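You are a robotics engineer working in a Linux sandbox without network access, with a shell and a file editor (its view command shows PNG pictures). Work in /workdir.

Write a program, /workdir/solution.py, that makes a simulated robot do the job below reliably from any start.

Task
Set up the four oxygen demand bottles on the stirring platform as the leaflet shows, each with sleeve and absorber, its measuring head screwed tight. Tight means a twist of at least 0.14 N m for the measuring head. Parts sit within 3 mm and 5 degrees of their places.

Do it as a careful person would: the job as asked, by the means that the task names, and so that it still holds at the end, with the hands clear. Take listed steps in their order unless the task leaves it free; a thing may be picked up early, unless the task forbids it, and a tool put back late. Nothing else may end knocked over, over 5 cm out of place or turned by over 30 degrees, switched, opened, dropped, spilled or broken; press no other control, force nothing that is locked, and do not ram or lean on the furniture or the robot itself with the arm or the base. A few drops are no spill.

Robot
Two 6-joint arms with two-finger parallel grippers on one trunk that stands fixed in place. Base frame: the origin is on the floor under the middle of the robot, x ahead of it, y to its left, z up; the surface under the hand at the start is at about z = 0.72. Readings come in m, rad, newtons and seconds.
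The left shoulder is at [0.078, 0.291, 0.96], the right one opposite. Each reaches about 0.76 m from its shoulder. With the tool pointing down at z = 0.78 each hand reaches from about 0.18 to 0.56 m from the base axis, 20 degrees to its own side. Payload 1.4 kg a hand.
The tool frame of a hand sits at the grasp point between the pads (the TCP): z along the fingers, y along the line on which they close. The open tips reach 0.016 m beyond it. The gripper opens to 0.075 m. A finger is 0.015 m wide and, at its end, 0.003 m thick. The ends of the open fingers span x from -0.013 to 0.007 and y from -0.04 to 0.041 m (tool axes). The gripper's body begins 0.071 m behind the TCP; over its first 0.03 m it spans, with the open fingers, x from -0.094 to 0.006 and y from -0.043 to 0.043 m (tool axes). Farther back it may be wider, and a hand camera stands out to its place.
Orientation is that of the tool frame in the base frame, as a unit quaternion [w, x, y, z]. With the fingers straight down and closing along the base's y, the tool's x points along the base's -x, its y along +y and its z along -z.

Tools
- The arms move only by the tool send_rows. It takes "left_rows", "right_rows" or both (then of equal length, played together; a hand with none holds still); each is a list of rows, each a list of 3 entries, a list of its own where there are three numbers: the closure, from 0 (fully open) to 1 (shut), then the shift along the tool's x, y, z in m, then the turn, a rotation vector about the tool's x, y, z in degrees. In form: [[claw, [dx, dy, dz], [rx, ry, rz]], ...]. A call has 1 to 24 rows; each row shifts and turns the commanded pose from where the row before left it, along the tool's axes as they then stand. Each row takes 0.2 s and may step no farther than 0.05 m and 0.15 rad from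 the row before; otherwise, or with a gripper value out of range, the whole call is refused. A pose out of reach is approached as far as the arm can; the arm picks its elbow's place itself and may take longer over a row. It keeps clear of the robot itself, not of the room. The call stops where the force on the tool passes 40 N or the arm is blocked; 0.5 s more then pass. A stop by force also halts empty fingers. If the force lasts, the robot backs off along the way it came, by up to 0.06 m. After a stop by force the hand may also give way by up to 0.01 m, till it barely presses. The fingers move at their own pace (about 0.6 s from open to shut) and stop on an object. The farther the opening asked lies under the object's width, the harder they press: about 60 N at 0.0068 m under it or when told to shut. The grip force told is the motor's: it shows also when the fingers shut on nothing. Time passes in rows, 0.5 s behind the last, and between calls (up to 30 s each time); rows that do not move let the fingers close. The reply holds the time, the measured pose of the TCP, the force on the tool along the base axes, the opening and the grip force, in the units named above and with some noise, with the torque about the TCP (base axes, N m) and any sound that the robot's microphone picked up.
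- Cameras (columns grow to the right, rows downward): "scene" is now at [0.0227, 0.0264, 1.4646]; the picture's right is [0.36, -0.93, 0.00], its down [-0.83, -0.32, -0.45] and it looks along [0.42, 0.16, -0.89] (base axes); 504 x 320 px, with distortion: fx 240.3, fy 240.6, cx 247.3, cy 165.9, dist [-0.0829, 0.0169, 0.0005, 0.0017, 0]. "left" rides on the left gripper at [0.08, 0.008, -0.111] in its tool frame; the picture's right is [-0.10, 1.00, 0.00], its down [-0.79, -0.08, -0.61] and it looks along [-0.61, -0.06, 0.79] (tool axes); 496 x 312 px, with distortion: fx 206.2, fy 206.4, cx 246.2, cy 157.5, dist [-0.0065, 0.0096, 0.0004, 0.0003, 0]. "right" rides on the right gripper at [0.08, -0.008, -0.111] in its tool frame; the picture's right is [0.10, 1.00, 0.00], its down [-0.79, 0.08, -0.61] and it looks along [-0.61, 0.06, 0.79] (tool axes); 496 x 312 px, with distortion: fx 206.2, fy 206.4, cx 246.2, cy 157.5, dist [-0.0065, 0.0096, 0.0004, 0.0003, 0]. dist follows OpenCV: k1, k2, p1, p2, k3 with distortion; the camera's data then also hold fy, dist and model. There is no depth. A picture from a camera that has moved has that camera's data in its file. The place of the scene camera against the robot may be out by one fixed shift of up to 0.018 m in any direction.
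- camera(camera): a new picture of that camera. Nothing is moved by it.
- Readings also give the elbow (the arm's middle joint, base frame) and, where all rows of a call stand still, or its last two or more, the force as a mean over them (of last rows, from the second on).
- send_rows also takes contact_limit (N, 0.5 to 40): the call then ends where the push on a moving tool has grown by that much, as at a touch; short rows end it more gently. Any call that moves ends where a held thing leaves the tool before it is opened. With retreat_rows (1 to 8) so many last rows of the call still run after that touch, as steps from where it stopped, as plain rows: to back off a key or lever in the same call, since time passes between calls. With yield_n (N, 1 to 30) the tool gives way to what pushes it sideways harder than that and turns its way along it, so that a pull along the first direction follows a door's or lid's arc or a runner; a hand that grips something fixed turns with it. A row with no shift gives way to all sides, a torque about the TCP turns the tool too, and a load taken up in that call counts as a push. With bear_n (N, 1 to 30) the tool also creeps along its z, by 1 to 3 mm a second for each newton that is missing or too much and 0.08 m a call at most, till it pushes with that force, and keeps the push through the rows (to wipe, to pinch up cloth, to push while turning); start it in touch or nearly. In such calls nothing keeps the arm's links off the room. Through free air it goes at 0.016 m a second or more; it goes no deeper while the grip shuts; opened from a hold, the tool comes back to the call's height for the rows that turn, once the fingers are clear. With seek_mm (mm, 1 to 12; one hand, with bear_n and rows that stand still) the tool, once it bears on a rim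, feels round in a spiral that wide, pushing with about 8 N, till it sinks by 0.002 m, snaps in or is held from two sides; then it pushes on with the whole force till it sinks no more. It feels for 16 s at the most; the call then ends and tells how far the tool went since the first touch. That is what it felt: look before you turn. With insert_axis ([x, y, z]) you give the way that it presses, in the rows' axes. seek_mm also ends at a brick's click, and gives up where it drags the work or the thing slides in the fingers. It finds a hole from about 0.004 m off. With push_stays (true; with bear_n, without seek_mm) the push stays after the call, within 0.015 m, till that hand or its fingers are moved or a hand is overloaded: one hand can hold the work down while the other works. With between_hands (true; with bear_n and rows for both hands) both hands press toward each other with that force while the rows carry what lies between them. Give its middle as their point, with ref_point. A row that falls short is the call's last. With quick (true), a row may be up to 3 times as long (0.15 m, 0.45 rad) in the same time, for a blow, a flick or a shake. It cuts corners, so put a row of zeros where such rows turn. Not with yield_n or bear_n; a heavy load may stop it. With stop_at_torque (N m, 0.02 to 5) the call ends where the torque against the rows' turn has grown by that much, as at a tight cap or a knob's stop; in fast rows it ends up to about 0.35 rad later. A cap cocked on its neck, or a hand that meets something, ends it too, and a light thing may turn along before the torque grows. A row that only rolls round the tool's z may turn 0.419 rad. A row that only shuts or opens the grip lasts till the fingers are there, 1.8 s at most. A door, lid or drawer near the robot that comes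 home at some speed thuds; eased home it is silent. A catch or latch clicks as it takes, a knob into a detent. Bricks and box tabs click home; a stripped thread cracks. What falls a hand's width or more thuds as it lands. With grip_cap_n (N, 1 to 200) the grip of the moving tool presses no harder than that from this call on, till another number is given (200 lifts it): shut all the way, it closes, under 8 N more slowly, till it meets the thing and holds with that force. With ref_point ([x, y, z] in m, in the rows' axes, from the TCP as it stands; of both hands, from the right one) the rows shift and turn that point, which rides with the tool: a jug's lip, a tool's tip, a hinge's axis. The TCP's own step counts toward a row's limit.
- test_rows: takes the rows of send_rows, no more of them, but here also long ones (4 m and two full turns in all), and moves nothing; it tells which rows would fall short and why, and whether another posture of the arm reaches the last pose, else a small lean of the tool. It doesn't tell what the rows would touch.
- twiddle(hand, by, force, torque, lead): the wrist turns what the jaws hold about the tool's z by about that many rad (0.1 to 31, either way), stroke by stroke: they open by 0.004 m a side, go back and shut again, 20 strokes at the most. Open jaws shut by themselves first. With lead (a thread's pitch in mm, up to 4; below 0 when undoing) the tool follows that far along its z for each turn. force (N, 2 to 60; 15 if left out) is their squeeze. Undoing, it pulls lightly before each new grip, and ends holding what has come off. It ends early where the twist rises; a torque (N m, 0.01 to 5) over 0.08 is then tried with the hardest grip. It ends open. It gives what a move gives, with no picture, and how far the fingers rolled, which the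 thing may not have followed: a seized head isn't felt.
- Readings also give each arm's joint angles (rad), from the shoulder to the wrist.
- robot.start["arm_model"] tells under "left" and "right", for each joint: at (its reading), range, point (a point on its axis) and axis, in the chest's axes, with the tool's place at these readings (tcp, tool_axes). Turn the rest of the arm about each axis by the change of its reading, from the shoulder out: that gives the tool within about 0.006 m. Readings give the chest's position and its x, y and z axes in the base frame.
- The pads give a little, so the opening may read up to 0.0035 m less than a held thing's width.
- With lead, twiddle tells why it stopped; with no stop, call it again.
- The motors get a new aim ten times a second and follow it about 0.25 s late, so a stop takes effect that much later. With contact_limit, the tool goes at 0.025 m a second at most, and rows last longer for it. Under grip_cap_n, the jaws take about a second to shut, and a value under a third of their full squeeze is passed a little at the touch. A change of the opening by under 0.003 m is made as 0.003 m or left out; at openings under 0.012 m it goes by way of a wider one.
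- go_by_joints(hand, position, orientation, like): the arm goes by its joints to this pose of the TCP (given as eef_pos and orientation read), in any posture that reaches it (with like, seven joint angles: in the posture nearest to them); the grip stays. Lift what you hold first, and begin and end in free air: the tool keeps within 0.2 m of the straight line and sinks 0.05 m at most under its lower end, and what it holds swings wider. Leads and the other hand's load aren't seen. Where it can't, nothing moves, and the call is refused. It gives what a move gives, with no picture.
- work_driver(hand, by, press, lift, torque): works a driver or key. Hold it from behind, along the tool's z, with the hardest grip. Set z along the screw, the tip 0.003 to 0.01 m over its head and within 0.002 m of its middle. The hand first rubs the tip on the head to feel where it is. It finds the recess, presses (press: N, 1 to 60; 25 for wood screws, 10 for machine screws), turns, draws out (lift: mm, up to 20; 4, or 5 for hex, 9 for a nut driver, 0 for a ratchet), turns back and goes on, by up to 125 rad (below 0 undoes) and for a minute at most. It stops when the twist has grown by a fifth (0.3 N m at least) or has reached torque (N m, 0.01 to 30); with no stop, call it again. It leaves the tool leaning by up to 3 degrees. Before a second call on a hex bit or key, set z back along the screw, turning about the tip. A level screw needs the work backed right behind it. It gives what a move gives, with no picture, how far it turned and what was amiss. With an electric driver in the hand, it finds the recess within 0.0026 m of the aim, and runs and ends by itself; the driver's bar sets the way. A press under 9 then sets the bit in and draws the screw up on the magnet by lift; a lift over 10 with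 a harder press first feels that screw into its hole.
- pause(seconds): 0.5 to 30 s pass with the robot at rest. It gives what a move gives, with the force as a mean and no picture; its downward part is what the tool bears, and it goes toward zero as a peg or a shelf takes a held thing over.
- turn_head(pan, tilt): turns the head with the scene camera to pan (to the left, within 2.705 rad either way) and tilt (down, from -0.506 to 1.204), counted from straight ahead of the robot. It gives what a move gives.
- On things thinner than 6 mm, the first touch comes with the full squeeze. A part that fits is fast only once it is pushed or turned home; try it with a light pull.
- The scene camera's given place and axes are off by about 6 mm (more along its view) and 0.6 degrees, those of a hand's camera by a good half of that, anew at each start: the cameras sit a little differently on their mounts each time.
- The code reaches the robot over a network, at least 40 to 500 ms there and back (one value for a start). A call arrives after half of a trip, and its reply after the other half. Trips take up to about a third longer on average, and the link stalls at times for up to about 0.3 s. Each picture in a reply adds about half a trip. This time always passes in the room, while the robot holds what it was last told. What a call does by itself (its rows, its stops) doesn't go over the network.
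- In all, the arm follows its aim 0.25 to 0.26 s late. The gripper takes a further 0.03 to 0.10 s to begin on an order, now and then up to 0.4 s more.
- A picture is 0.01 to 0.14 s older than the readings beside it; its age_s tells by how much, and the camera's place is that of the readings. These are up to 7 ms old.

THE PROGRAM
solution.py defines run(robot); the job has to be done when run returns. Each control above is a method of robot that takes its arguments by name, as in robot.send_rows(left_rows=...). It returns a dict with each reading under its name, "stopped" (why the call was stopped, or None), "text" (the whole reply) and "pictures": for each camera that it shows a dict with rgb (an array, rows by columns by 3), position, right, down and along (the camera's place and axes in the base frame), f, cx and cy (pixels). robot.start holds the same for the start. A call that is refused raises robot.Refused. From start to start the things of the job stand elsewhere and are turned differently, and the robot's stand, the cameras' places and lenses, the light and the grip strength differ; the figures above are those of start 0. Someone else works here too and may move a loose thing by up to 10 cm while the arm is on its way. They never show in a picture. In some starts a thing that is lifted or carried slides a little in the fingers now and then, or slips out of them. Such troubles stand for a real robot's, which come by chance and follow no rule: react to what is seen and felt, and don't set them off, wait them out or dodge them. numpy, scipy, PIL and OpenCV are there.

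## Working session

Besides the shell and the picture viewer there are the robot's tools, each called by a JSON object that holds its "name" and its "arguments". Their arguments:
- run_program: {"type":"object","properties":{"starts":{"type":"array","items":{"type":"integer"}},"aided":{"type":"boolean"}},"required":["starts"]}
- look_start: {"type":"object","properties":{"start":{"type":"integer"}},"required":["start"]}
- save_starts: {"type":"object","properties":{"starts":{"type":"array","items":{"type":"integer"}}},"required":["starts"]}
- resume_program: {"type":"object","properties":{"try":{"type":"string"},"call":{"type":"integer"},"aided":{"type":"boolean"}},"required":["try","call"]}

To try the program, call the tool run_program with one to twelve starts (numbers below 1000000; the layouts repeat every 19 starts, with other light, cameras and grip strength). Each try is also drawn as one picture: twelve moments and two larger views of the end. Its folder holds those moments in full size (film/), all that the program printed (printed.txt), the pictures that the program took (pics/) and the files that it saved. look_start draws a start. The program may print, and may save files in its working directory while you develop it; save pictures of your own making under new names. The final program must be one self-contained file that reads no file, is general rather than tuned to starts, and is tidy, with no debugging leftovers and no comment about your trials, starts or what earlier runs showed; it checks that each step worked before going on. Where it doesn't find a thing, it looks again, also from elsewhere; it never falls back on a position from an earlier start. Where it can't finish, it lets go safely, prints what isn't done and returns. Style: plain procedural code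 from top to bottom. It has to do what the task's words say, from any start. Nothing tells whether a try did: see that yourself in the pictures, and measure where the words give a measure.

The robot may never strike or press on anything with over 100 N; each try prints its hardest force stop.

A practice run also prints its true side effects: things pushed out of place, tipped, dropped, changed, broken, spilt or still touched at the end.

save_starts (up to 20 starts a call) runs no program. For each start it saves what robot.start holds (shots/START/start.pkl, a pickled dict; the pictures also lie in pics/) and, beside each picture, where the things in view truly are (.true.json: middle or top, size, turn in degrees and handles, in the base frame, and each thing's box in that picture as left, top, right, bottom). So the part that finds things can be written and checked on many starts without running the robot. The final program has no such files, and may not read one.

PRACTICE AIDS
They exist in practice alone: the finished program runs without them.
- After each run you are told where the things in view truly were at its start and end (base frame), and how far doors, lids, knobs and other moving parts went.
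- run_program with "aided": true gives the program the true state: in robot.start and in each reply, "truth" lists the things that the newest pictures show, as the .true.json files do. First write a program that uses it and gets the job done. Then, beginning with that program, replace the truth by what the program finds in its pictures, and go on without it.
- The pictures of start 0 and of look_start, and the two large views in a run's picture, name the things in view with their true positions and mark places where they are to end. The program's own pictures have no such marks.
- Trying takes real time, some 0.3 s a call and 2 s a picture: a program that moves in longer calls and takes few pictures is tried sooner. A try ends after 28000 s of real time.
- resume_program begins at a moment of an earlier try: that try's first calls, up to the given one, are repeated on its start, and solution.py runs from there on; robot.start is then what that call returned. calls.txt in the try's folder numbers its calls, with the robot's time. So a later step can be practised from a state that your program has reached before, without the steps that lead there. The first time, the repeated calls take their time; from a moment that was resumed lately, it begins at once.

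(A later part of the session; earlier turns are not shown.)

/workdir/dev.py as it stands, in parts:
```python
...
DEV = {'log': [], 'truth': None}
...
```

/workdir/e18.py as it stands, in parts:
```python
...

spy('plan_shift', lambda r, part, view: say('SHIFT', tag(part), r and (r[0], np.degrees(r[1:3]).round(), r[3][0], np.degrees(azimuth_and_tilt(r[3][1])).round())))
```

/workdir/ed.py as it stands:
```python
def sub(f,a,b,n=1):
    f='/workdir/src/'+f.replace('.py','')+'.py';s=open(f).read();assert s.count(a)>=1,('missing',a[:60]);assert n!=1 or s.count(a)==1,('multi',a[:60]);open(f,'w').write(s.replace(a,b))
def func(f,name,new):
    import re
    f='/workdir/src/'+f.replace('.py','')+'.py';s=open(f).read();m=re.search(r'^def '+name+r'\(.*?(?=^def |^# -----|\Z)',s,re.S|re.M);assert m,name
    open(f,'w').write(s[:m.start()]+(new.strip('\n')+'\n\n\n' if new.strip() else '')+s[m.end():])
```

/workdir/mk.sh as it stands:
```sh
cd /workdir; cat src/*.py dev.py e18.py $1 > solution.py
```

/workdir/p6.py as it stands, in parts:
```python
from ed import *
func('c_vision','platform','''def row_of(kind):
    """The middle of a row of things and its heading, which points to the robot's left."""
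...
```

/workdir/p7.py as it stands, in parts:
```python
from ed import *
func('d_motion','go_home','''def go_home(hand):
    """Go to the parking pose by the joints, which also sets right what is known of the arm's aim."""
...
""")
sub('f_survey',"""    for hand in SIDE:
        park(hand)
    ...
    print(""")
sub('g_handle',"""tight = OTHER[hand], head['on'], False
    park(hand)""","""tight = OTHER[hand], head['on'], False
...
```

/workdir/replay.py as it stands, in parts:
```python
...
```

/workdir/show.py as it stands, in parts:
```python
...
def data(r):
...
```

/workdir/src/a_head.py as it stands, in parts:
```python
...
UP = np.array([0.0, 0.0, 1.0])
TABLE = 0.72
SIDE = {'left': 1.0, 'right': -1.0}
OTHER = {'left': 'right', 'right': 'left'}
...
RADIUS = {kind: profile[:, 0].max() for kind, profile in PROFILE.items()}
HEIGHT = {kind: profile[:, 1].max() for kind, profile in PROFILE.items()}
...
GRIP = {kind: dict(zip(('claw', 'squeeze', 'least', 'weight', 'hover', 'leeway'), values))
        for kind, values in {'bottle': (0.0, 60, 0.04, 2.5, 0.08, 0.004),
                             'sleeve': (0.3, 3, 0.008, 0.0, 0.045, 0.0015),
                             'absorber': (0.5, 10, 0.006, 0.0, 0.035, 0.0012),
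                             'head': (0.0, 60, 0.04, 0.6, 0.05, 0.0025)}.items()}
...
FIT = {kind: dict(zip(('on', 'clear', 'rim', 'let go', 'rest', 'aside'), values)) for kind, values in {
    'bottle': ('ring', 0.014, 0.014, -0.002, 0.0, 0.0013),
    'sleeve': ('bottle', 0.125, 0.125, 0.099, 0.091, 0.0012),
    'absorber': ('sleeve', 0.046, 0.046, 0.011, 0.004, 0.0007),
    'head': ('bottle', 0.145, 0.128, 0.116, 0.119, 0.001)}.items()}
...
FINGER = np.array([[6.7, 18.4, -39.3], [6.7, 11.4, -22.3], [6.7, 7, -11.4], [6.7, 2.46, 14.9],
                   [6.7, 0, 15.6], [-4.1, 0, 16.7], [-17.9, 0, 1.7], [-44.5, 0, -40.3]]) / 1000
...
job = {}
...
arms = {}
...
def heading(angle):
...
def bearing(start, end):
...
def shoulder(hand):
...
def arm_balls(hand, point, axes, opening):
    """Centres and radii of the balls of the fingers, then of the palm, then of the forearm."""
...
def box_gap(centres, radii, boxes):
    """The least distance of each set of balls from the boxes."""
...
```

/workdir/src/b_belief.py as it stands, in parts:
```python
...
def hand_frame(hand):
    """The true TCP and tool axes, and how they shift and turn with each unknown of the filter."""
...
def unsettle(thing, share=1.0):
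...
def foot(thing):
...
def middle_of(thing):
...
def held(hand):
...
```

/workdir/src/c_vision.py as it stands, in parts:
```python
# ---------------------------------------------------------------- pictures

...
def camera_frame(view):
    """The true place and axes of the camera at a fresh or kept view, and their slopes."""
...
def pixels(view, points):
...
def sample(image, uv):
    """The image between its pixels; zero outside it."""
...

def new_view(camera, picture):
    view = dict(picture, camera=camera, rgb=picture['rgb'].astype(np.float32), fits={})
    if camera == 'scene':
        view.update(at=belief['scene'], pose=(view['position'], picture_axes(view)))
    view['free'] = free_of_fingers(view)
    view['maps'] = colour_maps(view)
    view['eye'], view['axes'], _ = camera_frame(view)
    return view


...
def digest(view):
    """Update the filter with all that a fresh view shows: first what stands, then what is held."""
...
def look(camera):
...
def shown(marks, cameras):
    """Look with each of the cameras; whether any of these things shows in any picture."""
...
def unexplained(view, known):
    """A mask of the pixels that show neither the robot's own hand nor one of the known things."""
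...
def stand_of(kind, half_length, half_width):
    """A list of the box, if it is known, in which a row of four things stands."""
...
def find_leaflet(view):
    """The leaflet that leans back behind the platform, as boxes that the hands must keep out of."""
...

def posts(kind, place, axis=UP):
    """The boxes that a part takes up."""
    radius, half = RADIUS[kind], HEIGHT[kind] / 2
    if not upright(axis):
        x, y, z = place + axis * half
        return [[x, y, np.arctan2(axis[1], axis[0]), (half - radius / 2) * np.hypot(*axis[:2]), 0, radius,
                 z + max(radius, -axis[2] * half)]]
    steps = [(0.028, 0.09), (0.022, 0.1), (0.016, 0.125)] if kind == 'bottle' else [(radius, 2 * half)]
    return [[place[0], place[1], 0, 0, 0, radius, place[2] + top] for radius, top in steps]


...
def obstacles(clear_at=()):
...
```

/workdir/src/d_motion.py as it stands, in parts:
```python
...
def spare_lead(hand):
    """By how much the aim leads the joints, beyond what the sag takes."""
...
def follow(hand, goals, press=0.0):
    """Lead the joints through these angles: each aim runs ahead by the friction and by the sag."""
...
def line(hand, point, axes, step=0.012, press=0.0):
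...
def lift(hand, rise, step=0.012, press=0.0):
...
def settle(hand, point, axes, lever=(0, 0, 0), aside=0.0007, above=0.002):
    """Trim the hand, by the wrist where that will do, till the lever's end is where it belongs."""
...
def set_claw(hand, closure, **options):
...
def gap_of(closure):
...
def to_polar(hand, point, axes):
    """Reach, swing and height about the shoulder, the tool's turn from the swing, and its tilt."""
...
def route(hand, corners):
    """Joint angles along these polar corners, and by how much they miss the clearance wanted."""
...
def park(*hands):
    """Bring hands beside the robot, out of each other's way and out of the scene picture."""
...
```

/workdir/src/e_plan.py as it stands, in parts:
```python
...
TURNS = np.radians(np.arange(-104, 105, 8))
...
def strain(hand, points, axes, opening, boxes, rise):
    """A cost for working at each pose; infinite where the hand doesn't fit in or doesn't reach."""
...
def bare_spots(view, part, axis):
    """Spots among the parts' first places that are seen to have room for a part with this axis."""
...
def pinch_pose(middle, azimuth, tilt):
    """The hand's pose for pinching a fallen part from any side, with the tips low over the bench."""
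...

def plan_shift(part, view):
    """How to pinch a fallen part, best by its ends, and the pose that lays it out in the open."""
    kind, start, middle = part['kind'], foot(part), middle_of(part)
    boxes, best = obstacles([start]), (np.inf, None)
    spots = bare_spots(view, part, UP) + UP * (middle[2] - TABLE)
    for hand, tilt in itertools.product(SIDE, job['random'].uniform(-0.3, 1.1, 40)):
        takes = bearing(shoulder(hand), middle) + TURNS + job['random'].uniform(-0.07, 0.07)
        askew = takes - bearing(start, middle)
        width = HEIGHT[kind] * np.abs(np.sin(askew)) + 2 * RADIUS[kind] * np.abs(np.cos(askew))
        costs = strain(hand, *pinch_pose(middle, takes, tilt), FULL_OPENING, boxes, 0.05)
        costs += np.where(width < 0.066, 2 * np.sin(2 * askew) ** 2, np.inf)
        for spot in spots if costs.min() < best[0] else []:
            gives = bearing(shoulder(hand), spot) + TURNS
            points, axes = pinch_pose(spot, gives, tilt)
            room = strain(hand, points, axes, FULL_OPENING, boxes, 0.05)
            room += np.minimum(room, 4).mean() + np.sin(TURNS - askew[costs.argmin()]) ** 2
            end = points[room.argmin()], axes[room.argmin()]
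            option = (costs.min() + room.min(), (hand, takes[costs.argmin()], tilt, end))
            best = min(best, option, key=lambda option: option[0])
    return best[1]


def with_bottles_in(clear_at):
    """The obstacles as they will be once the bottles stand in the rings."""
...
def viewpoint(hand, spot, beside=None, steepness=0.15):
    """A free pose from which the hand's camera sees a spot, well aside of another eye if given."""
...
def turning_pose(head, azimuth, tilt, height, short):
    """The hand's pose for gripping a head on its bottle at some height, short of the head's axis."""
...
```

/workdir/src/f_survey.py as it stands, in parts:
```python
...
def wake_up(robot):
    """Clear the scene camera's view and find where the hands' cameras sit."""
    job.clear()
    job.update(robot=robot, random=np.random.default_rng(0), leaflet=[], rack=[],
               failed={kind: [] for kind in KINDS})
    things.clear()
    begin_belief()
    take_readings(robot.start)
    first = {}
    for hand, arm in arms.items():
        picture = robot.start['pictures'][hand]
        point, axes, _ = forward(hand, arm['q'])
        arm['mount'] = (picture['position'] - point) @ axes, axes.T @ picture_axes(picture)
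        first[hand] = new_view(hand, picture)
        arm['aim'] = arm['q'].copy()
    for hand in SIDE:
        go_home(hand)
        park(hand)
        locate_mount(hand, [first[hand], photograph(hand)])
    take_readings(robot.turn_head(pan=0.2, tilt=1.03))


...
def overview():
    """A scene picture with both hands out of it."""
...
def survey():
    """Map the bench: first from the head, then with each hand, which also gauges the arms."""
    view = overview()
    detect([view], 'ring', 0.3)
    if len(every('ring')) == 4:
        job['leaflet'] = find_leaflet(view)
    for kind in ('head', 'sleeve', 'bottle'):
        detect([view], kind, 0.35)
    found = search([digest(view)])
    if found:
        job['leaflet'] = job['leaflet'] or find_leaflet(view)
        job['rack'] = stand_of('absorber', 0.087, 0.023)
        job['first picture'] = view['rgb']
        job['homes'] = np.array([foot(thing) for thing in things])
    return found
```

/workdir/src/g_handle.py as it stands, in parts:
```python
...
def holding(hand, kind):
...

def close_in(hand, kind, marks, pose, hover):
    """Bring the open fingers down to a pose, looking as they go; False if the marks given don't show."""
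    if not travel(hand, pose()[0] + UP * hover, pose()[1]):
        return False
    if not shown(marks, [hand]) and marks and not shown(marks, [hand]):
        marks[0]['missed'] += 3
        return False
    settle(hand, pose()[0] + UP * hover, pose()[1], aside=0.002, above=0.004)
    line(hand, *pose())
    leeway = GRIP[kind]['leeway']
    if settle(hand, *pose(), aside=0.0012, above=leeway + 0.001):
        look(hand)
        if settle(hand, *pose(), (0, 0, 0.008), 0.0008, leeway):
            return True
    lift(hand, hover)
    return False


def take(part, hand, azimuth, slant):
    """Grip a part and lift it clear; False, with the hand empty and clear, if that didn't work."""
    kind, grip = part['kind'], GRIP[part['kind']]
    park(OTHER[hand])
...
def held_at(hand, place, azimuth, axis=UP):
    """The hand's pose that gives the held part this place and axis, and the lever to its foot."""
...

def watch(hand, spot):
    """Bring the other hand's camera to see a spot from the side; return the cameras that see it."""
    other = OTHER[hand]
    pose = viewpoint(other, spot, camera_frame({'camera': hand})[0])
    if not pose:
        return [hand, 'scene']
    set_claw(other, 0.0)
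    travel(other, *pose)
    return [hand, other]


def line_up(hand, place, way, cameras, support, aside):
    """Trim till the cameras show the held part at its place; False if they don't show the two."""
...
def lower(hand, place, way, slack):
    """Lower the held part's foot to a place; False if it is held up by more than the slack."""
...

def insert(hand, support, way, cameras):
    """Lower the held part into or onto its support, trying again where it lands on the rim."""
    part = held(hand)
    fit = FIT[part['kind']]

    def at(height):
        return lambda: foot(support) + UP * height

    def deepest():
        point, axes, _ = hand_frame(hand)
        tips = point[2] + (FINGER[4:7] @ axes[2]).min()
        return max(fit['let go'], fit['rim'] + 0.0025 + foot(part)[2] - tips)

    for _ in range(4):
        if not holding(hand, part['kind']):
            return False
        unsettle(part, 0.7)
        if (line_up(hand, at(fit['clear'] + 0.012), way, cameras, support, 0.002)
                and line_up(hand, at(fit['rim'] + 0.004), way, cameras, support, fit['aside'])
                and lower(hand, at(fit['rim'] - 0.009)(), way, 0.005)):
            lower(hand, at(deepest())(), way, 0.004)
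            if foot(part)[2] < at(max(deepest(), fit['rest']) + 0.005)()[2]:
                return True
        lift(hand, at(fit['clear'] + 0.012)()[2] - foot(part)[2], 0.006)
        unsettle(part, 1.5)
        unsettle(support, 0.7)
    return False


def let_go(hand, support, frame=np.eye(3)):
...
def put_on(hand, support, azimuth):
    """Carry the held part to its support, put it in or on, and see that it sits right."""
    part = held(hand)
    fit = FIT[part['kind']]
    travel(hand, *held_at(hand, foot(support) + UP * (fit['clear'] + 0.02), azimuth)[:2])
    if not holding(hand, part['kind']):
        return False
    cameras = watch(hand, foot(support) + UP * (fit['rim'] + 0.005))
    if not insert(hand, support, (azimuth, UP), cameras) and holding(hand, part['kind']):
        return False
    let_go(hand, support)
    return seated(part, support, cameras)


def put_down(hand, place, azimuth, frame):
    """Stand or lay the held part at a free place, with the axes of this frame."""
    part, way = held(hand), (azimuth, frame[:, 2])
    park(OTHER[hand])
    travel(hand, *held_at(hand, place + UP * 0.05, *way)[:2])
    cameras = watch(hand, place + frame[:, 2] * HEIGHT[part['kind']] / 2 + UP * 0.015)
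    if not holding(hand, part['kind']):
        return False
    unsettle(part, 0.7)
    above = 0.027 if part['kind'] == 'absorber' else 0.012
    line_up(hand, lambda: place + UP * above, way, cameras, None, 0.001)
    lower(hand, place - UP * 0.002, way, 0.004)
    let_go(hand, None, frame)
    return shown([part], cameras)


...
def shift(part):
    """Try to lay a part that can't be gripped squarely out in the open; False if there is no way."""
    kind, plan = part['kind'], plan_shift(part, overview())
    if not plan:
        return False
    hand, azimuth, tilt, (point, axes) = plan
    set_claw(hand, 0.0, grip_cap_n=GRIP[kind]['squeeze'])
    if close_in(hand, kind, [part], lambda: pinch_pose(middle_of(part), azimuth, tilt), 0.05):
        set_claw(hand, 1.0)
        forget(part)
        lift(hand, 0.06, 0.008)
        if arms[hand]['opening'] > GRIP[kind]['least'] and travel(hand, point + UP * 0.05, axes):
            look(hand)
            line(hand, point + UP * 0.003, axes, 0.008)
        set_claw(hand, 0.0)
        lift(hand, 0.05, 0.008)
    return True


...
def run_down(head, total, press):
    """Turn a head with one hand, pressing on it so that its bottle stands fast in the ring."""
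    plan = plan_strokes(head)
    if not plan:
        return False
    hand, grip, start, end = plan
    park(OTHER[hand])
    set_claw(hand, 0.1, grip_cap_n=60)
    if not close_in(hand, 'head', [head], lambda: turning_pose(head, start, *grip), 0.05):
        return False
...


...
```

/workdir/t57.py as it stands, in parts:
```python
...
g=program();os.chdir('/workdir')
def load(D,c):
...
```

View /workdir/v/x.png

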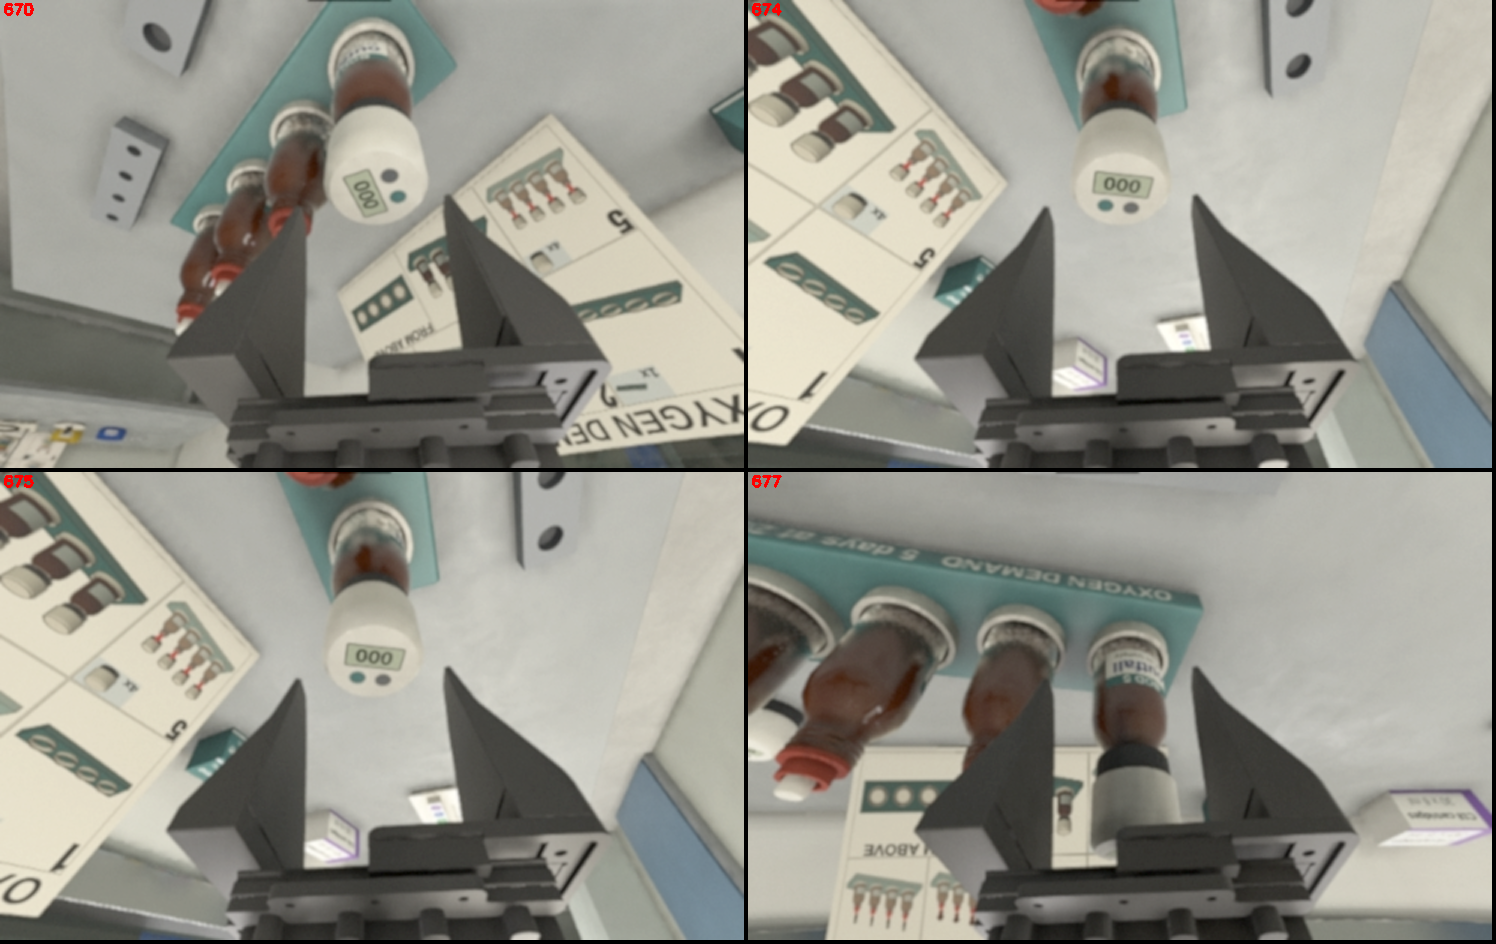

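```bash
cd /workdir && grep "look" runs/046_start5720/dev.txt | awk -F'[# ]' '$2>580 && $2<690' | cut -c1-140; cat > t67.py <<'E'
import pickle,glob,numpy as np,collections
D=pickle.load(open('runs/046_start5720/data.pkl','rb'))
for c in (583,670,674,675,680,681):
    print(c,{k:(round(float(f['score']),2),round(f['share'],2),round(f['surprise'])) for k,f in D['fits'][c].items()})
S=collections.defaultdict(list)
for d in sorted(glob.glob('runs/046*')):
    D=pickle.load(open(d+'/data.pkl','rb'))
    s=[f['score'] for c,F in D['fits'].items() for k,f in F.items() if k[0]=='h' and f['share']>.7 and f['scale']>900]
    print(d,len(s),np.percentile(s,[0,2,10,50]).round(2))
E
python3 t67.py
```

```text
#583 look left ok r3 h4 b15
#585 look left ok r3 h4 s9 b14 b15
#600 look left ok r3 h4 s9 b14 b15
#612 look left ok r3 h4 s9 b14 b15 a17
#624 look left ok r3 h4 s9 b14 b15 a17
#638 look left ok r3 h4 s9 b14 b15 a17
#648 look left ok r3 h4 s9 b14 b15 a17
#660 look left ok r3 h4 s9 b14 b15 a17
#670 look left ok r0 r1 r2 r3 h4 s8 s9 s10 b12 b13 b14 b15
#674 look left ok r3 H4 s9 b14 b15
#675 look left ok r3 H4 s9 b14 b15
#677 look left ok r0 r1 r2 r3 h4 h7 s8 b12 b13 b14 b15 a18
#680 look left ok r3 H4 s9 b14 b15
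#681 look left ok r3 H4 s9 b14 b15
#684 look left ok r3 H4 s9 b14 b15
#685 look left ok r3 H4 s9 b14 b15
#688 look left ok r3 H4 s9 b14 b15
#689 look left ok r3 H4 s9 b14 b15
583 {'r3': (0.9, np.float64(0.67), 1), 'h4': (0.65, np.float64(1.0), 1), 'b15': (0.86, np.float64(0.41), 6)}
670 {'r0': (1.02, np.float64(0.45), 1), 'r1': (1.04, np.float64(0.35), 0), 'r2': (1.02, np.float64(0.3), 1), 'r3': (1.0, np.float64(0.66), 1), 'h4': (0.99, np.float64(1.0), 1), 's8': (0.89, np.float64(0.3), 1), 's9': (1.01, np.float64(0.2), 2), 's10': (0.93, np.float64(0.29), 1), 'b12': (0.97, np.float64(0.3), 0), 'b13': (0.7, np.float64(0.31), 8), 'b14': (0.73, np.float64(0.43), 0), 'b15': (0.68, np.float64(0.42), 2)}
674 {'r3': (0.89, np.float64(0.67), 1), 'h4': (0.6, np.float64(1.0), 0), 's9': (1.16, np.float64(0.07), 0), 'b14': (0.95, np.float64(0.06), 3), 'b15': (0.79, np.float64(0.37), 0)}
675 {'r3': (0.88, np.float64(0.68), 0), 'h4': (0.57, np.float64(1.0), 0), 's9': (1.18, np.float64(0.08), 0), 'b14': (0.98, np.float64(0.06), 2), 'b15': (0.78, np.float64(0.36), 0)}
680 {'r3': (0.9, np.float64(0.66), 1), 'h4': (0.55, np.float64(1.0), 1), 's9': (1.14, np.float64(0.14), 0), 'b14': (0.87, np.float64(0.06), 3), 'b15': (0.74, np.float64(0.32), 1)}
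681 {'r3': (0.9, np.float64(0.66), 0), 'h4': (0.57, np.float64(1.0), 0), 's9': (1.13, np.float64(0.14), 0), 'b14': (0.91, np.float64(0.06), 3), 'b15': (0.78, np.float64(0.31), 1)}
runs/046_start5719 118 [0.6  0.66 0.73 0.82]
runs/046_start5720 120 [0.5  0.53 0.66 0.81]
runs/046_start5721 3 [1.07 1.07 1.07 1.08]
runs/046_start5722 105 [0.42 0.59 0.72 0.82]
runs/046_start5723 103 [0.68 0.73 0.78 0.85]
runs/046_start5725 116 [0.64 0.68 0.73 0.81]
runs/046_start5727 128 [0.24 0.65 0.75 0.87]Traceback (most recent call last):
  File "/workdir/t67.py", line 9, in <module>
    print(d,len(s),np.percentile(s,[0,2,10,50]).round(2))
                   ~~~~~~~~~~~~~^^^^^^^^^^^^^^^
    return _quantile_unchecked(
        a, q, axis, out, overwrite_input, method, keepdims, weights)
    return _ureduce(a,
                    func=_quantile_ureduce_func,
    ...<5 lines>...
                    overwrite_input=overwrite_input,
                    method=method)
    r = func(a, **kwargs)
    result = _quantile(arr,
                       quantiles=q,
    ...<2 lines>...
                       out=out,
                       weights=wgt)
    slices_having_nans = np.isnan(arr[-1, ...])
                                  ~~~^^^^^^^^^
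IndexError: index -1 is out of bounds for axis 0 with size 0
```

```bash
cd /workdir && grep -v "look\|let_go" runs/046_start5720/dev.txt | awk -F'[# ]' '$2>815 && $2<890' | cut -c1-140; cat runs/046_start5720/printed.txt | tail -5; ls t5[5-9].py; sed -n 1,30p t56.py
```

```text
#821 regrip None slack 2.5 TRUE 0.86 yaw 48.0 106.0 tilt 0 0
#825 turn l -82 -81.4 T 0.18 -0.04 Fz 8.8
#832 regrip None slack 1.5 TRUE 0.859 yaw 295.0 100.0 tilt 0 0
#836 turn l -82 -81.4 T 0.2 -0.03 Fz 8.4
#840 tightening None
#840 strokes ('left', array([ 15.,  30., -90.]))
#865 close_in True left h6 [-0.2, 1.2, -3.6]
#869 turn l -90 -89.1 T 0.34 -0.03 Fz 23.9
#877 regrip None slack 0.0 TRUE 0.859 yaw 278.0 -120.0 tilt 0 0
#881 turn l -90 -88.9 T 0.31 0.01 Fz 26.3
#887 inspect True h6
#887 SCREWED True h6 0.4
#887 CARRY h7 [ 0.5858 -0.0229  0.7198] b13 right [48. 28. 61.] 0.3
Not done: the head at [0.45 0.37] is not known to be tight
calls 1243 cpu 52
t55.py
t56.py
t57.py
t58.py
t59.py
from replay import *
import glob
g=program();os.chdir('/workdir')
fw,ab=g['forward'],g['arm_balls']
names=['f%d'%i for i in range(14)]+['F%d'%i for i in range(14)]+['p%d'%i for i in range(len(g['PALM_BALLS']))]+['elbow','a1','a2','a3','a4']
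def gap(rep):
    B=[]
    for h in('left','right'):
        q=np.delete(rep[h+'_joint angles'],2);P,A,_=fw(h,q);B.append(ab(h,P,A,rep[h+'_opening']))
    d=np.linalg.norm(B[0][0][:,None]-B[1][0][None],axis=-1)-B[0][1][:,None]-B[1][1][None]
    i,j=np.unravel_index(d.argmin(),d.shape)
    return d.min(),names[i],names[j]
print({n:list((b*1000).round().astype(int)) for n,b in zip(names[28:],g['PALM_BALLS'])})
for d in sorted(glob.glob('runs/0[3-4]*')):
    r=os.path.basename(d)
    try: D=data(r)
    except Exception as e: continue
    best=[]
    for i,(n,k,rep) in enumerate(D['log'],1):
        if 'left_joint angles' not in rep: continue
        t=rep.get('text','')
        if np.linalg.norm(np.subtract(rep['left_eef_pos'],rep['right_eef_pos']))>0.2: continue
        x=gap(rep)
        if 'other arm' in t: print('  MEET',r,i,round(x[0]*1e3,1),x[1:])
        else: best.append((round(x[0]*1e3,1),i,*x[1:]))
    best.sort();seen=[]
    for b in best:
        if all(abs(b[1]-s[1])>60 for s in seen): seen.append(b)
    if seen: print(r,seen[:5])
```

```bash
cd /workdir && cp -r src src_046 && cat > p8.py <<'E'
from ed import *
func('d_motion','travel','''
def lowest_route(hand, point, axes):
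    """Joint angles that rise, cross over and come down to a pose, by the lowest clear way."""
    start, end = to_polar(hand, *hand_frame(hand)[:2]), to_polar(hand, point, axes)
    lowest, best = min(start[2], end[2]), (None, np.inf)
    for extra, inner in itertools.product(np.arange(0, 1.12 - lowest, 0.025), (1.0, 0.3)):
        up, down = start.copy(), end.copy()
        up[2], down[2] = max(start[2], lowest + extra), max(end[2], lowest + extra)
        drawn_in = [np.r_[min(inner, up[0], down[0]), corner[1], max(up[2], down[2]), corner[3:]]
                    for corner in (up, down) if inner < 1]
        joints, lack = route(hand, [start, up, *drawn_in, down, end])
        if lack < best[1] - 0.001:
            best = joints, lack
        if best[1] <= 0.001:
            break
    return best[0]


def travel(hand, point, axes):
    """Go to a pose through free air, where a long lead can only mean that the aim is misjudged."""
    arm = arms[hand]
    for _ in range(3):
        arm['bias'] = arm['bias'] * 0.5
        through = follow(hand, lowest_route(hand, point, axes))
        if np.abs(spare_lead(hand)).max() < 0.06:
            break
        arm['aim'] = arm['aim'] - spare_lead(hand)
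    return through and np.linalg.norm(hand_frame(hand)[0] - point) < 0.03
''')
sub('c_vision','''def posts(kind, place, axis=UP):''','''def find_holder(view):
    """A list of the box, if it shows, of the empty block that has a row of four dark holes."""
    light = np.log(cv2.GaussianBlur(view['rgb'].mean(2), (0, 0), 0.7) + 4)
    free = unexplained(view, things)

    def darkness(spots):
        middles = pixels(view, spots)
        rims = pixels(view, spots[..., None, :] + heading(np.arange(8) * np.pi / 4) * 0.016)
        return (sample(light, rims).min(-1) - sample(light, middles)) * sample(free, middles)

    x, y = np.meshgrid(np.arange(0.15, 0.7, 0.003), np.arange(-0.2, 0.5, 0.003))
    spots = np.stack([x.ravel(), y.ravel(), np.full(x.size, TABLE + 0.024)], 1)
    spots, angles = spots[np.argsort(-darkness(spots))[:300]], np.arange(0, 2 * np.pi, 0.02)
    holes = spots[:, None, None] + heading(angles)[:, None] * 0.05 * np.arange(4)[:, None]
    merit = np.sqrt(np.clip(darkness(holes), 0, 0.4)).mean(-1)
    best = np.unravel_index(merit.argmax(), merit.shape)
    middle = holes[best].mean(0)
    return [[*middle[:2], angles[best[1]], 0.1, 0.02, 0.001, middle[2]]] * int(merit[best] > 0.3)


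def posts(kind, place, axis=UP):''')
sub('c_vision',"job['rack']","job['racks']")
sub('f_survey',"leaflet=[], rack=[]","leaflet=[], racks=[]")
sub('f_survey',"job['rack'] = stand_of('absorber', 0.087, 0.023)","job['racks'] = stand_of('absorber', 0.087, 0.023) + find_holder(digest(view))")
E
python3 p8.py; cat t57.py | head -30; sed -n '/^def survey/,$p' src/f_survey.py
```

```text
from replay import *
import glob,pickle,sys,time
np.set_printoptions(precision=3,suppress=True,linewidth=200)
g=program();os.chdir('/workdir')
def load(D,c):
    st=pickle.loads(D['marks'][c])
    g['belief'].clear();g['belief'].update(st['belief']);g['arms'].clear();g['arms'].update(st['arms']);g['things'][:]=st['things'];g['job'].clear();g['job'].update(st['job'])
    g['job'].setdefault('rack',[])
def nominal(hand,P,A):
    return g['forward'](hand,g['joints_for'](hand,P,A))[:2]
def gaps(head,plan):
    hand,grip,start,end,hold=plan;holder=g['OTHER'][hand];out=[]
    for nom in(0,1):
        f=(lambda h,P,A:nominal(h,P,A)) if nom else (lambda h,P,A:(P,A))
        hb=g['arm_balls'](holder,*f(holder,*g['holding_pose'](head['on'],*hold)),.055);res=[]
        for az,z in[(start,.035),(start,.017),(start,0),((start+end)/2,0),(end,0),(end,.035)]:
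            P,A=g['turning_pose'](head,az,*grip);c,r=g['arm_balls'](hand,*f(hand,P+g['UP']*z,A),.06)
            res.append((g['ball_gap'](c,r,*hb),g['ball_gap'](c[47:48],r[47:48],*hb)))
        res=np.array(res)*1e3
        out.append('all %3d cam %s'%(res[:,0].min(),res[:,1].round().astype(int)))
    return out
if __name__=='__main__':
  for d in sorted(glob.glob('runs/043*')+glob.glob('runs/039*')):
    r=os.path.basename(d);D=data(r)
    for c in D['marks'] or []:
        load(D,c)
        hs=[h for h in g['every']('head') if h['on'] and 'tight' not in h]
        if hs:
            head=hs[0];g['belief']['mean'][head['at'][2]]-=0.008
            t=time.time();p=g['plan_tightening'](head,[])
def survey():
    """Map the bench: first from the head, then with each hand, which also gauges the arms."""
    view = overview()
    detect([view], 'ring', 0.3)
    if len(every('ring')) == 4:
        job['leaflet'] = find_leaflet(view)
    for kind in ('head', 'sleeve', 'bottle'):
        detect([view], kind, 0.35)
    found = search([digest(view)])
    if found:
        job['leaflet'] = job['leaflet'] or find_leaflet(view)
        job['racks'] = stand_of('absorber', 0.087, 0.023) + find_holder(digest(view))
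        job['first picture'] = view['rgb']
        job['homes'] = np.array([foot(thing) for thing in things])
    return found
```

```bash
cd /workdir && python3 - <<'E'
from ed import *
sub('f_survey',"""        job['leaflet'] = job['leaflet'] or find_leaflet(view)
        job['racks'] = stand_of('absorber', 0.087, 0.023) + find_holder(digest(view))""","""        view = overview()
        job['leaflet'] = job['leaflet'] or find_leaflet(view)
        job['racks'] = stand_of('absorber', 0.087, 0.023) + find_holder(view)""")
E
sed -i "s/g\['job'\].setdefault('rack',\[\])/g['job'].setdefault('racks',g['job'].get('rack',[]))/" t57.py; cat res.py; sh mk.sh; cat > t68.py <<'E'
from t57 import *
ims=[]
for d in sorted(glob.glob('runs/04[36]*')+glob.glob('runs/039*')):
    r=os.path.basename(d);D=data(r)
    if not D['marks']: continue
    load(D,min(D['marks']))
    n=min(k for k in D['file'] if D['log'][k-1][1]['camera']=='scene')
    p=dict(D['log'][n-1][2]['pictures']['scene'],rgb=cv2.imread(D['file'][n])[...,::-1].copy())
    v=g['new_view']('scene',p);t=time.time()
    g['print']=print
    src=open('src/c_vision.py').read();i=src.index('def find_holder');j=src.index('def posts')
    exec(src[i:j].replace('    middle = holes','    job["m"]=merit[best]\n    middle = holes'),g)
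    B=g['find_holder'](v);print(r,np.round(B,3),round(g['job']['m'],2),round(time.time()-t,2))
    im=cv2.resize(np.uint8(v['rgb'][...,::-1]),None,fx=2,fy=2,interpolation=cv2.INTER_CUBIC);c=(150,180)
    for x,y,a,l,w,_,z in B:
        P=np.array([[x,y,z]])+np.array([[1,1],[1,-1],[-1,-1],[-1,1]])@np.array([g['heading'](np.float64(a))*l,g['heading'](a+np.pi/2)*w])
        uv=(g['pixels'](v,P)+.5)*2;cv2.polylines(im,[uv.round().astype(np.int32)],True,(0,255,0));c=uv.mean(0)/2
    x,y=int(c[0]*2),int(c[1]*2);im=cv2.copyMakeBorder(im,100,100,100,100,0)[y+40:y+160,x:x+200].copy();cv2.putText(im,r[-4:],(2,12),0,.4,(0,0,255));ims.append(im)
ims+=[ims[0]*0]*(-len(ims)%7)
cv2.imwrite('/workdir/v/x.png',vs([hs(ims[i:i+7]) for i in range(0,len(ims),7)]))
E
python3 t68.py
```

```text
def restore(robot, run, call):
    S = pickle.loads(pickle.load(open('/workdir/runs/%s/data.pkl' % run, 'rb'))['marks'][call])
    belief.update(S['belief']); arms.update(S['arms']); things[:] = S['things']; job.update(S['job'], robot=robot)
    job['overview'] = S['overview']
    for arm in arms.values():
        arm.setdefault('adrift', False)
    if 'rack' not in job:
        p = job['homes'][np.abs(job['homes'][:, 2] - 0.727) < 0.003]
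        a = np.linalg.svd(p - p.mean(0))[2][0]
        job['rack'] = [[*p.mean(0)[:2], np.arctan2(a[1], a[0]), 0.087, 0.023, 0.0, TABLE + 0.028]]
    DEV['n'] = max(int(t.get('tag', 'x0')[1:]) for t in things)
    take_readings(robot.start)
039_start1995 [[0.368 0.262 4.7   0.1   0.02  0.001 0.744]] 0.63 0.47
039_start1996 [[0.304 0.364 4.68  0.1   0.02  0.001 0.744]] 0.63 0.27
039_start1999 [[0.236 0.121 4.74  0.1   0.02  0.001 0.744]] 0.63 0.22
039_start2004 [[0.419 0.208 1.54  0.1   0.02  0.001 0.744]] 0.63 0.25
043_start5702 [[0.416 0.205 4.66  0.1   0.02  0.001 0.744]] 0.63 0.22
043_start5705 [[0.322 0.355 4.68  0.1   0.02  0.001 0.744]] 0.63 0.24
043_start5706 [[0.38  0.253 4.7   0.1   0.02  0.001 0.744]] 0.63 0.2
043_start5707 [[0.319 0.31  4.68  0.1   0.02  0.001 0.744]] 0.63 0.23
043_start5711 [[0.322 0.154 4.68  0.1   0.02  0.001 0.744]] 0.63 0.22
043_start5712 [[0.317 0.364 4.66  0.1   0.02  0.001 0.744]] 0.63 0.22
043_start5713 [[0.262 0.352 4.68  0.1   0.02  0.001 0.744]] 0.63 0.24
043_start5714 [[0.259 0.391 4.68  0.1   0.02  0.001 0.744]] 0.63 0.32
043_start5715 [[0.364 0.247 4.68  0.1   0.02  0.001 0.744]] 0.63 0.26
046_start5719 [[0.374 0.259 1.54  0.1   0.02  0.001 0.744]] 0.63 0.22
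046_start5720 [[0.304 0.361 4.68  0.1   0.02  0.001 0.744]] 0.63 0.22
046_start5721 [[0.413 0.211 1.54  0.1   0.02  0.001 0.744]] 0.63 0.21
046_start5722 [[0.365 0.196 4.7   0.1   0.02  0.001 0.744]] 0.63 0.21
046_start5723 [[0.239 0.124 4.74  0.1   0.02  0.001 0.744]] 0.63 0.21
046_start5725 [[0.377 0.253 4.66  0.1   0.02  0.001 0.744]] 0.63 0.36
046_start5727 [[0.271 0.256 4.68  0.1   0.02  0.001 0.744]] 0.63 0.22
046_start5728 [[0.421 0.199 4.68  0.1   0.02  0.001 0.744]] 0.63 0.21
046_start5729 [[0.265 0.205 4.68  0.1   0.02  0.001 0.744]] 0.63 0.22
046_start5735 [[0.311 0.265 4.7   0.1   0.02  0.001 0.744]] 0.63 0.24
046_start5736 [[0.281 0.256 4.66  0.1   0.02  0.001 0.744]] 0.63 0.37
046_start5737 [[0.247 0.219 2.42  0.1   0.02  0.001 0.744]] 0.63 0.24
```

View /workdir/v/x.png

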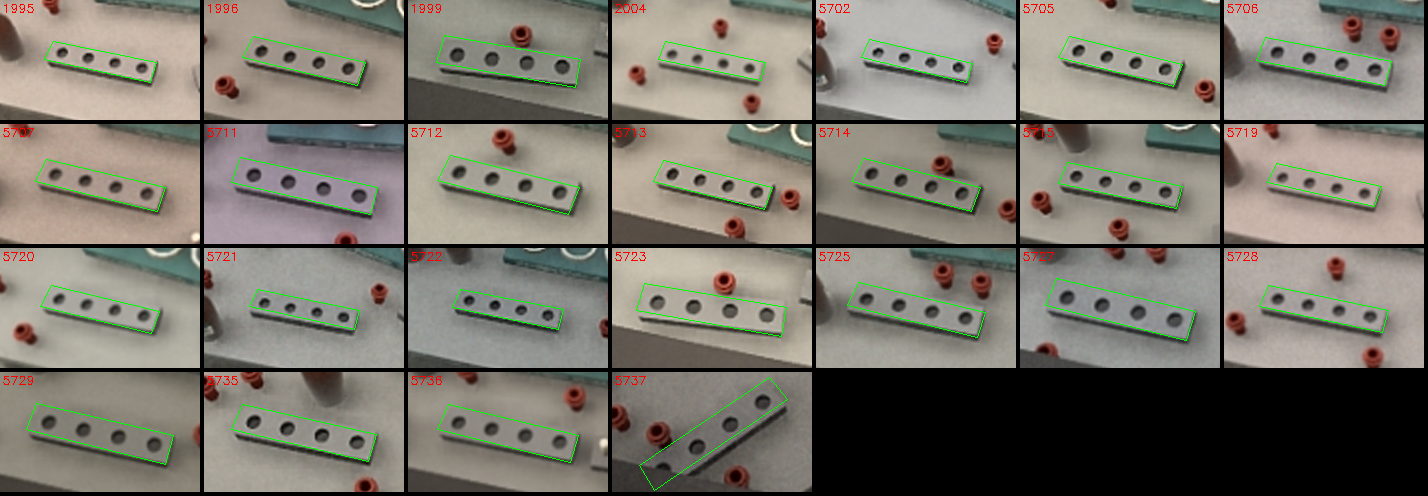

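```bash
cd /workdir && python3 - <<'E'
from ed import *
func('c_vision','find_holder','''
def find_holder(view):
    """A list of the box, if it shows, of the empty block that has a row of four dark holes."""
    light, free = np.log(view['rgb'].mean(2) + 4), unexplained(view, things)
    circle = heading(np.arange(8) * np.pi / 4)

    def darkness(spots):
        hole, rim = [pixels(view, spots[..., None, :] + circle * r) for r in (0.007, 0.015)]
        step = (sample(light, rim) - sample(light, hole)) * sample(free, hole)
        return np.minimum(step.mean(-1), step.min(-1) + 0.3)

    x, y = np.meshgrid(np.arange(0.15, 0.7, 0.003), np.arange(-0.2, 0.5, 0.003))
    spots = np.stack([x.ravel(), y.ravel(), np.full(x.size, TABLE + 0.024)], 1)
    spots, angles = spots[np.argsort(-darkness(spots))[:300]], np.arange(0, 2 * np.pi, 0.02)
    holes = spots[:, None, None] + heading(angles)[:, None] * 0.05 * np.arange(4)[:, None]
    merit = np.sqrt(np.maximum(darkness(holes), 0)).mean(-1)
    best = np.unravel_index(merit.argmax(), merit.shape)
    middle = holes[best].mean(0)
    return [[*middle[:2], angles[best[1]], 0.1, 0.02, 0.001, middle[2]]] * int(merit[best] > 0.4)
''')
E
sh mk.sh; python3 t68.py | awk '{printf "%s %s %s %s %s %s| ", substr($1,10), $2,$3,$4,$(NF-1),$NF} NR%3==0{print ""}'
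```

```text
1995 [[0.37 0.259 1.56 0.98 0.7| 1996 [[0.304 0.364 4.72 1.02 0.46| 1999 [[0.236 0.118 4.82 0.99 0.36| 
2004 [[0.416 0.208 4.7 0.85 0.5| 5702 [[0.416 0.202 4.7 0.98 0.36| 5705 [[0.325 0.352 1.56 1.01 0.38| 
5706 [[0.38 0.25 4.7 0.97 0.44| 5707 [[0.319 0.31 1.56 0.9 0.39| 5711 [[0.322 0.151 4.72 0.99 0.38| 
5712 [[0.32 0.361 4.7 0.97 0.37| 5713 [[0.265 0.349 1.56 1.02 0.37| 5714 [[0.259 0.391 1.56 0.97 0.52| 
5715 [[0.365 0.247 4.7 1.0 0.39| 5719 [[0.371 0.259 1.58 0.85 0.38| 5720 [[0.305 0.358 1.58 0.87 0.37| 
5721 [[0.41 0.211 4.7 0.97 0.59| 5722 [[0.367 0.196 1.56 1.04 0.39| 5723 [[0.239 0.124 1.66 0.95 0.38| 
5725 [[0.377 0.253 4.7 0.99 0.38| 5727 [[0.271 0.256 4.72 0.94 0.37| 5728 [[0.421 0.199 1.56 0.91 0.5| 
5729 [[0.263 0.202 4.7 0.92 0.4| 5735 [[0.311 0.265 1.58 1.0 0.37| 5736 [[0.281 0.253 4.7 0.9 0.38| 
5737 [[0.242 0.217 2.4 0.84 0.5| 
```

View /workdir/v/x.png

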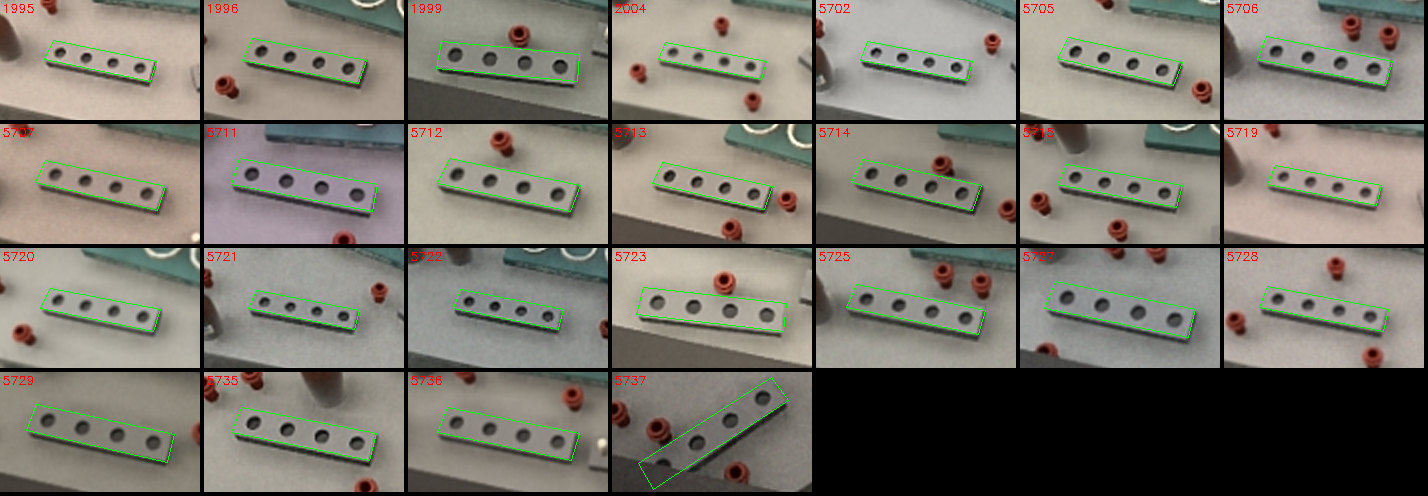

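```bash
cd /workdir && cat > p9.py <<'E'
from ed import *
sub('c_vision','int(merit[best] > 0.4)','int(merit[best] > 0.55)')
func('e_plan','plan_shift','''
def plan_shift(part, view):
    """How to pinch a fallen part, best by its ends, and the pose that lays it out in the open."""
    kind, start, middle = part['kind'], foot(part), middle_of(part)
    boxes, best = obstacles([start]), (np.inf, None)
    spots = bare_spots(view, part, UP) + UP * (middle[2] - TABLE)
    claws, tilts = {0.0, GRIP[kind]['claw']}, job['random'].uniform(-0.3, 1.1, 40)
    for hand, claw, tilt in itertools.product(SIDE, claws, tilts):
        takes = bearing(shoulder(hand), middle) + TURNS + job['random'].uniform(-0.07, 0.07)
        askew = takes - bearing(start, middle)
        width = HEIGHT[kind] * np.abs(np.sin(askew)) + 2 * RADIUS[kind] * np.abs(np.cos(askew))
        costs = strain(hand, *pinch_pose(middle, takes, tilt), gap_of(claw), boxes, 0.05)
        costs += np.where(width < gap_of(claw) - 0.009, 2 * np.sin(2 * askew) ** 2, np.inf)
        for spot in spots if costs.min() < best[0] else []:
            gives = bearing(shoulder(hand), spot) + TURNS
            points, axes = pinch_pose(spot, gives, tilt)
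            room = strain(hand, points, axes, gap_of(claw), boxes, 0.05)
            room += np.minimum(room, 4).mean() + np.sin(TURNS - askew[costs.argmin()]) ** 2
            end = points[room.argmin()], axes[room.argmin()]
            option = (costs.min() + room.min(), (hand, claw, takes[costs.argmin()], tilt, end))
            best = min(best, option, key=lambda option: option[0])
    return best[1]
''')
sub('g_handle',"""    hand, azimuth, tilt, (point, axes) = plan
    set_claw(hand, 0.0, grip_cap_n""","""    hand, claw, azimuth, tilt, (point, axes) = plan
    set_claw(hand, claw, grip_cap_n""")
sub('g_handle',"""        set_claw(hand, 0.0)
        lift(hand, 0.05, 0.008)
    return True""","""        set_claw(hand, claw)
        lift(hand, 0.05, 0.008)
    return True""")
func('g_handle','close_in','''
def close_in(hand, kind, marks, pose, hover):
    """Bring the open fingers down to a pose, if one of the marks shows and there still is room."""
    if not travel(hand, pose()[0] + UP * hover, pose()[1]):
        return False
    if not shown(marks, [hand]) and marks and not shown(marks, [hand]):
        marks[0]['missed'] += 3
        return False
    balls = arm_balls(hand, *pose(), arms[hand]['opening'])
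    if marks and box_gap(*balls, obstacles([foot(marks[0])])) < -0.002:
        return False
    settle(hand, pose()[0] + UP * hover, pose()[1], aside=0.002, above=0.004)
    line(hand, *pose())
    leeway = GRIP[kind]['leeway']
    if settle(hand, *pose(), aside=0.0012, above=leeway + 0.001):
        look(hand)
        if settle(hand, *pose(), (0, 0, 0.008), 0.0008, leeway):
            return True
    lift(hand, hover)
    return False
''')
func('g_handle','watch','''
def watch(hand, spot):
    """Bring the other hand's camera to see a spot from the side; return the cameras that see it."""
    other = OTHER[hand]
    pose = viewpoint(other, spot, camera_frame({'camera': hand})[0])
    if pose:
        set_claw(other, 0.0)
        if travel(other, *pose):
            return [hand, other]
    park(other)
    return [hand, 'scene']
''')
func('g_handle','insert','''
def insert(hand, support, way, cameras):
    """Lower the held part into or onto its support; where it lands on the rim, aim a little anew."""
    part = held(hand)
    fit = FIT[part['kind']]

    def at(height):
        return lambda: foot(support) + UP * height + heading(way[0]) * beyond * fit['aside']

    def deepest():
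        point, axes, _ = hand_frame(hand)
        tips = point[2] + (FINGER[4:7] @ axes[2]).min()
        return max(fit['let go'], fit['rim'] + 0.0025 + foot(part)[2] - tips)

    for beyond in (0, -0.8, -2.5, 2):
        if not holding(hand, part['kind']):
            return False
        unsettle(part, 0.7)
        if (line_up(hand, at(fit['clear'] + 0.012), way, cameras, support, 0.002)
                and line_up(hand, at(fit['rim'] + 0.004), way, cameras, support, fit['aside'])
                and lower(hand, at(fit['rim'] - 0.009)(), way, 0.005)):
            lower(hand, at(deepest())(), way, 0.004)
            if foot(part)[2] < at(max(deepest(), fit['rest']) + 0.005)()[2]:
                return True
        lift(hand, at(fit['clear'] + 0.012)()[2] - foot(part)[2], 0.006)
        unsettle(part, 1.5)
        unsettle(support, 0.7)
    return False
''')
sub('g_handle',"""    travel(hand, *held_at(hand, foot(support) + UP * (fit['clear'] + 0.02), azimuth)[:2])
    if not holding(hand, part['kind']):
        return False
""","""    above = held_at(hand, foot(support) + UP * (fit['clear'] + 0.02), azimuth)[:2]
    if not travel(hand, *above) or not holding(hand, part['kind']):
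        return False
""")
sub('g_handle',"""    travel(hand, *held_at(hand, place + UP * 0.05, *way)[:2])
    cameras = watch(hand, place + frame[:, 2] * HEIGHT[part['kind']] / 2 + UP * 0.015)
    if not holding(hand, part['kind']):
        return False
    unsettle(part, 0.7)
    above = 0.027 if part['kind'] == 'absorber' else 0.012
    line_up(hand, lambda: place + UP * above, way, cameras, None, 0.001)
""","""    above = held_at(hand, place + UP * 0.05, *way)[:2]
    if not any(holding(hand, part['kind']) and travel(hand, *above) for _ in range(2)):
        return False
    cameras = watch(hand, place + frame[:, 2] * HEIGHT[part['kind']] / 2 + UP * 0.015)
    if not holding(hand, part['kind']):
        return False
    unsettle(part, 0.7)
    height = 0.027 if part['kind'] == 'absorber' else 0.012
    line_up(hand, lambda: place + UP * height, way, cameras, None, 0.001)
""")
sub('g_handle',"close_in(hand, 'head', [head], lambda: turning_pose(head, start, *grip), 0.05)","close_in(hand, 'head', [head, head['on']], lambda: turning_pose(head, start, *grip), 0.05)")
E
python3 p9.py; sed -i "s/r and (r\[0\], np.degrees(r\[1:3\]).round(), r\[3\]\[0\], np.degrees(azimuth_and_tilt(r\[3\]\[1\])).round())/r and (r[:2], np.degrees(r[2:4]).round(), r[4][0], np.degrees(azimuth_and_tilt(r[4][1])).round())/" e18.py; python3 - <<'E'
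s=open('/workdir/res.py').read()
i=s.index("    if 'rack' not in job");j=s.index("    DEV['n']")
s=s[:i]+s[j:]+"""    if 'racks' not in job:
        job['racks'] = job['rack']
        job['racks'] = job['racks'] + find_holder(look('scene'))
        print(job['racks'])
"""
open('/workdir/res.py','w').write(s)
E
sh mk.sh; cat > t69.py <<'E'
from t57 import *
def scene(D,c):
    n=max(k for k in D['file'] if D['log'][k-1][1]['camera']=='scene' and k<=c)
    p=dict(D['log'][n-1][2]['pictures']['scene'],rgb=cv2.imread(D['file'][n])[...,::-1].copy())
    v=g['new_view']('scene',p);v['balls']=[];return v
if __name__=='__main__':
  for d in sorted(glob.glob('runs/04[36]*')):
    r=os.path.basename(d);D=data(r)
    load(D,min(D['marks']));B=g['find_holder'](scene(D,7));out=[]
    for c in D['marks']:
        load(D,c)
        if g['vacant']('bottle') or not g['vacant']('sleeve') or not g['loose']('sleeve'): continue
        a=g['next_carry']('sleeve')[2];g['job']['racks']=g['job']['racks']+B;b=g['next_carry']('sleeve')[2]
        out.append('%.1f>%.1f%s'%(a['cost'],b['cost'],'' if b['direct'] else '!'))
    print(r,*out)
  D=data('046_start5721');load(D,min(D['marks']));B=g['find_holder'](scene(D,7));load(D,611);g['job']['racks']=g['job']['racks']+B
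  part,sup,c=g['next_carry']('absorber');print(g['foot'](part),c)
  part=[p for p in g['loose']('absorber') if not g['upright'](g['foot_and_axis'](p)[1])][0]
  t=time.time();print(g['plan_detour'](part,scene(D,611),c['end'],g['obstacles']));print(time.time()-t);print(g['plan_shift'](part,scene(D,611)));print(time.time()-t)
E
python3 t69.py
```

```text
043_start5702 0.2>0.3 0.2>0.2 0.1>0.1 0.1>0.1
043_start5705 0.4>0.4 0.3>0.3 0.1>0.1 0.2>0.3
043_start5706 0.2>0.2 0.1>0.1 0.7>0.7 0.1>0.2
043_start5707 0.1>0.1 0.1>0.1 0.2>0.2 1.0>1.0
043_start5711 0.2>0.2 0.3>0.3 0.5>0.5 0.7>0.7
043_start5712 0.1>0.1 0.1>0.1 0.1>0.1 2.2>2.2 inf>inf! inf>inf! inf>inf! inf>inf! inf>inf! inf>inf! inf>inf! inf>inf! inf>inf! inf>inf! inf>inf! inf>inf!
043_start5713 0.1>0.1 0.4>0.4 0.1>0.1 2.5>2.5
043_start5714 0.3>0.3 0.5>2.1 0.4>0.4 0.6>0.6
043_start5715 0.1>0.1 0.1>0.1 0.1>0.1 0.3>0.4Traceback (most recent call last):
  File "/workdir/t69.py", line 9, in <module>
    load(D,min(D['marks']));B=g['find_holder'](scene(D,7));out=[]
           ~~~^^^^^^^^^^^^
TypeError: 'NoneType' object is not iterable
```

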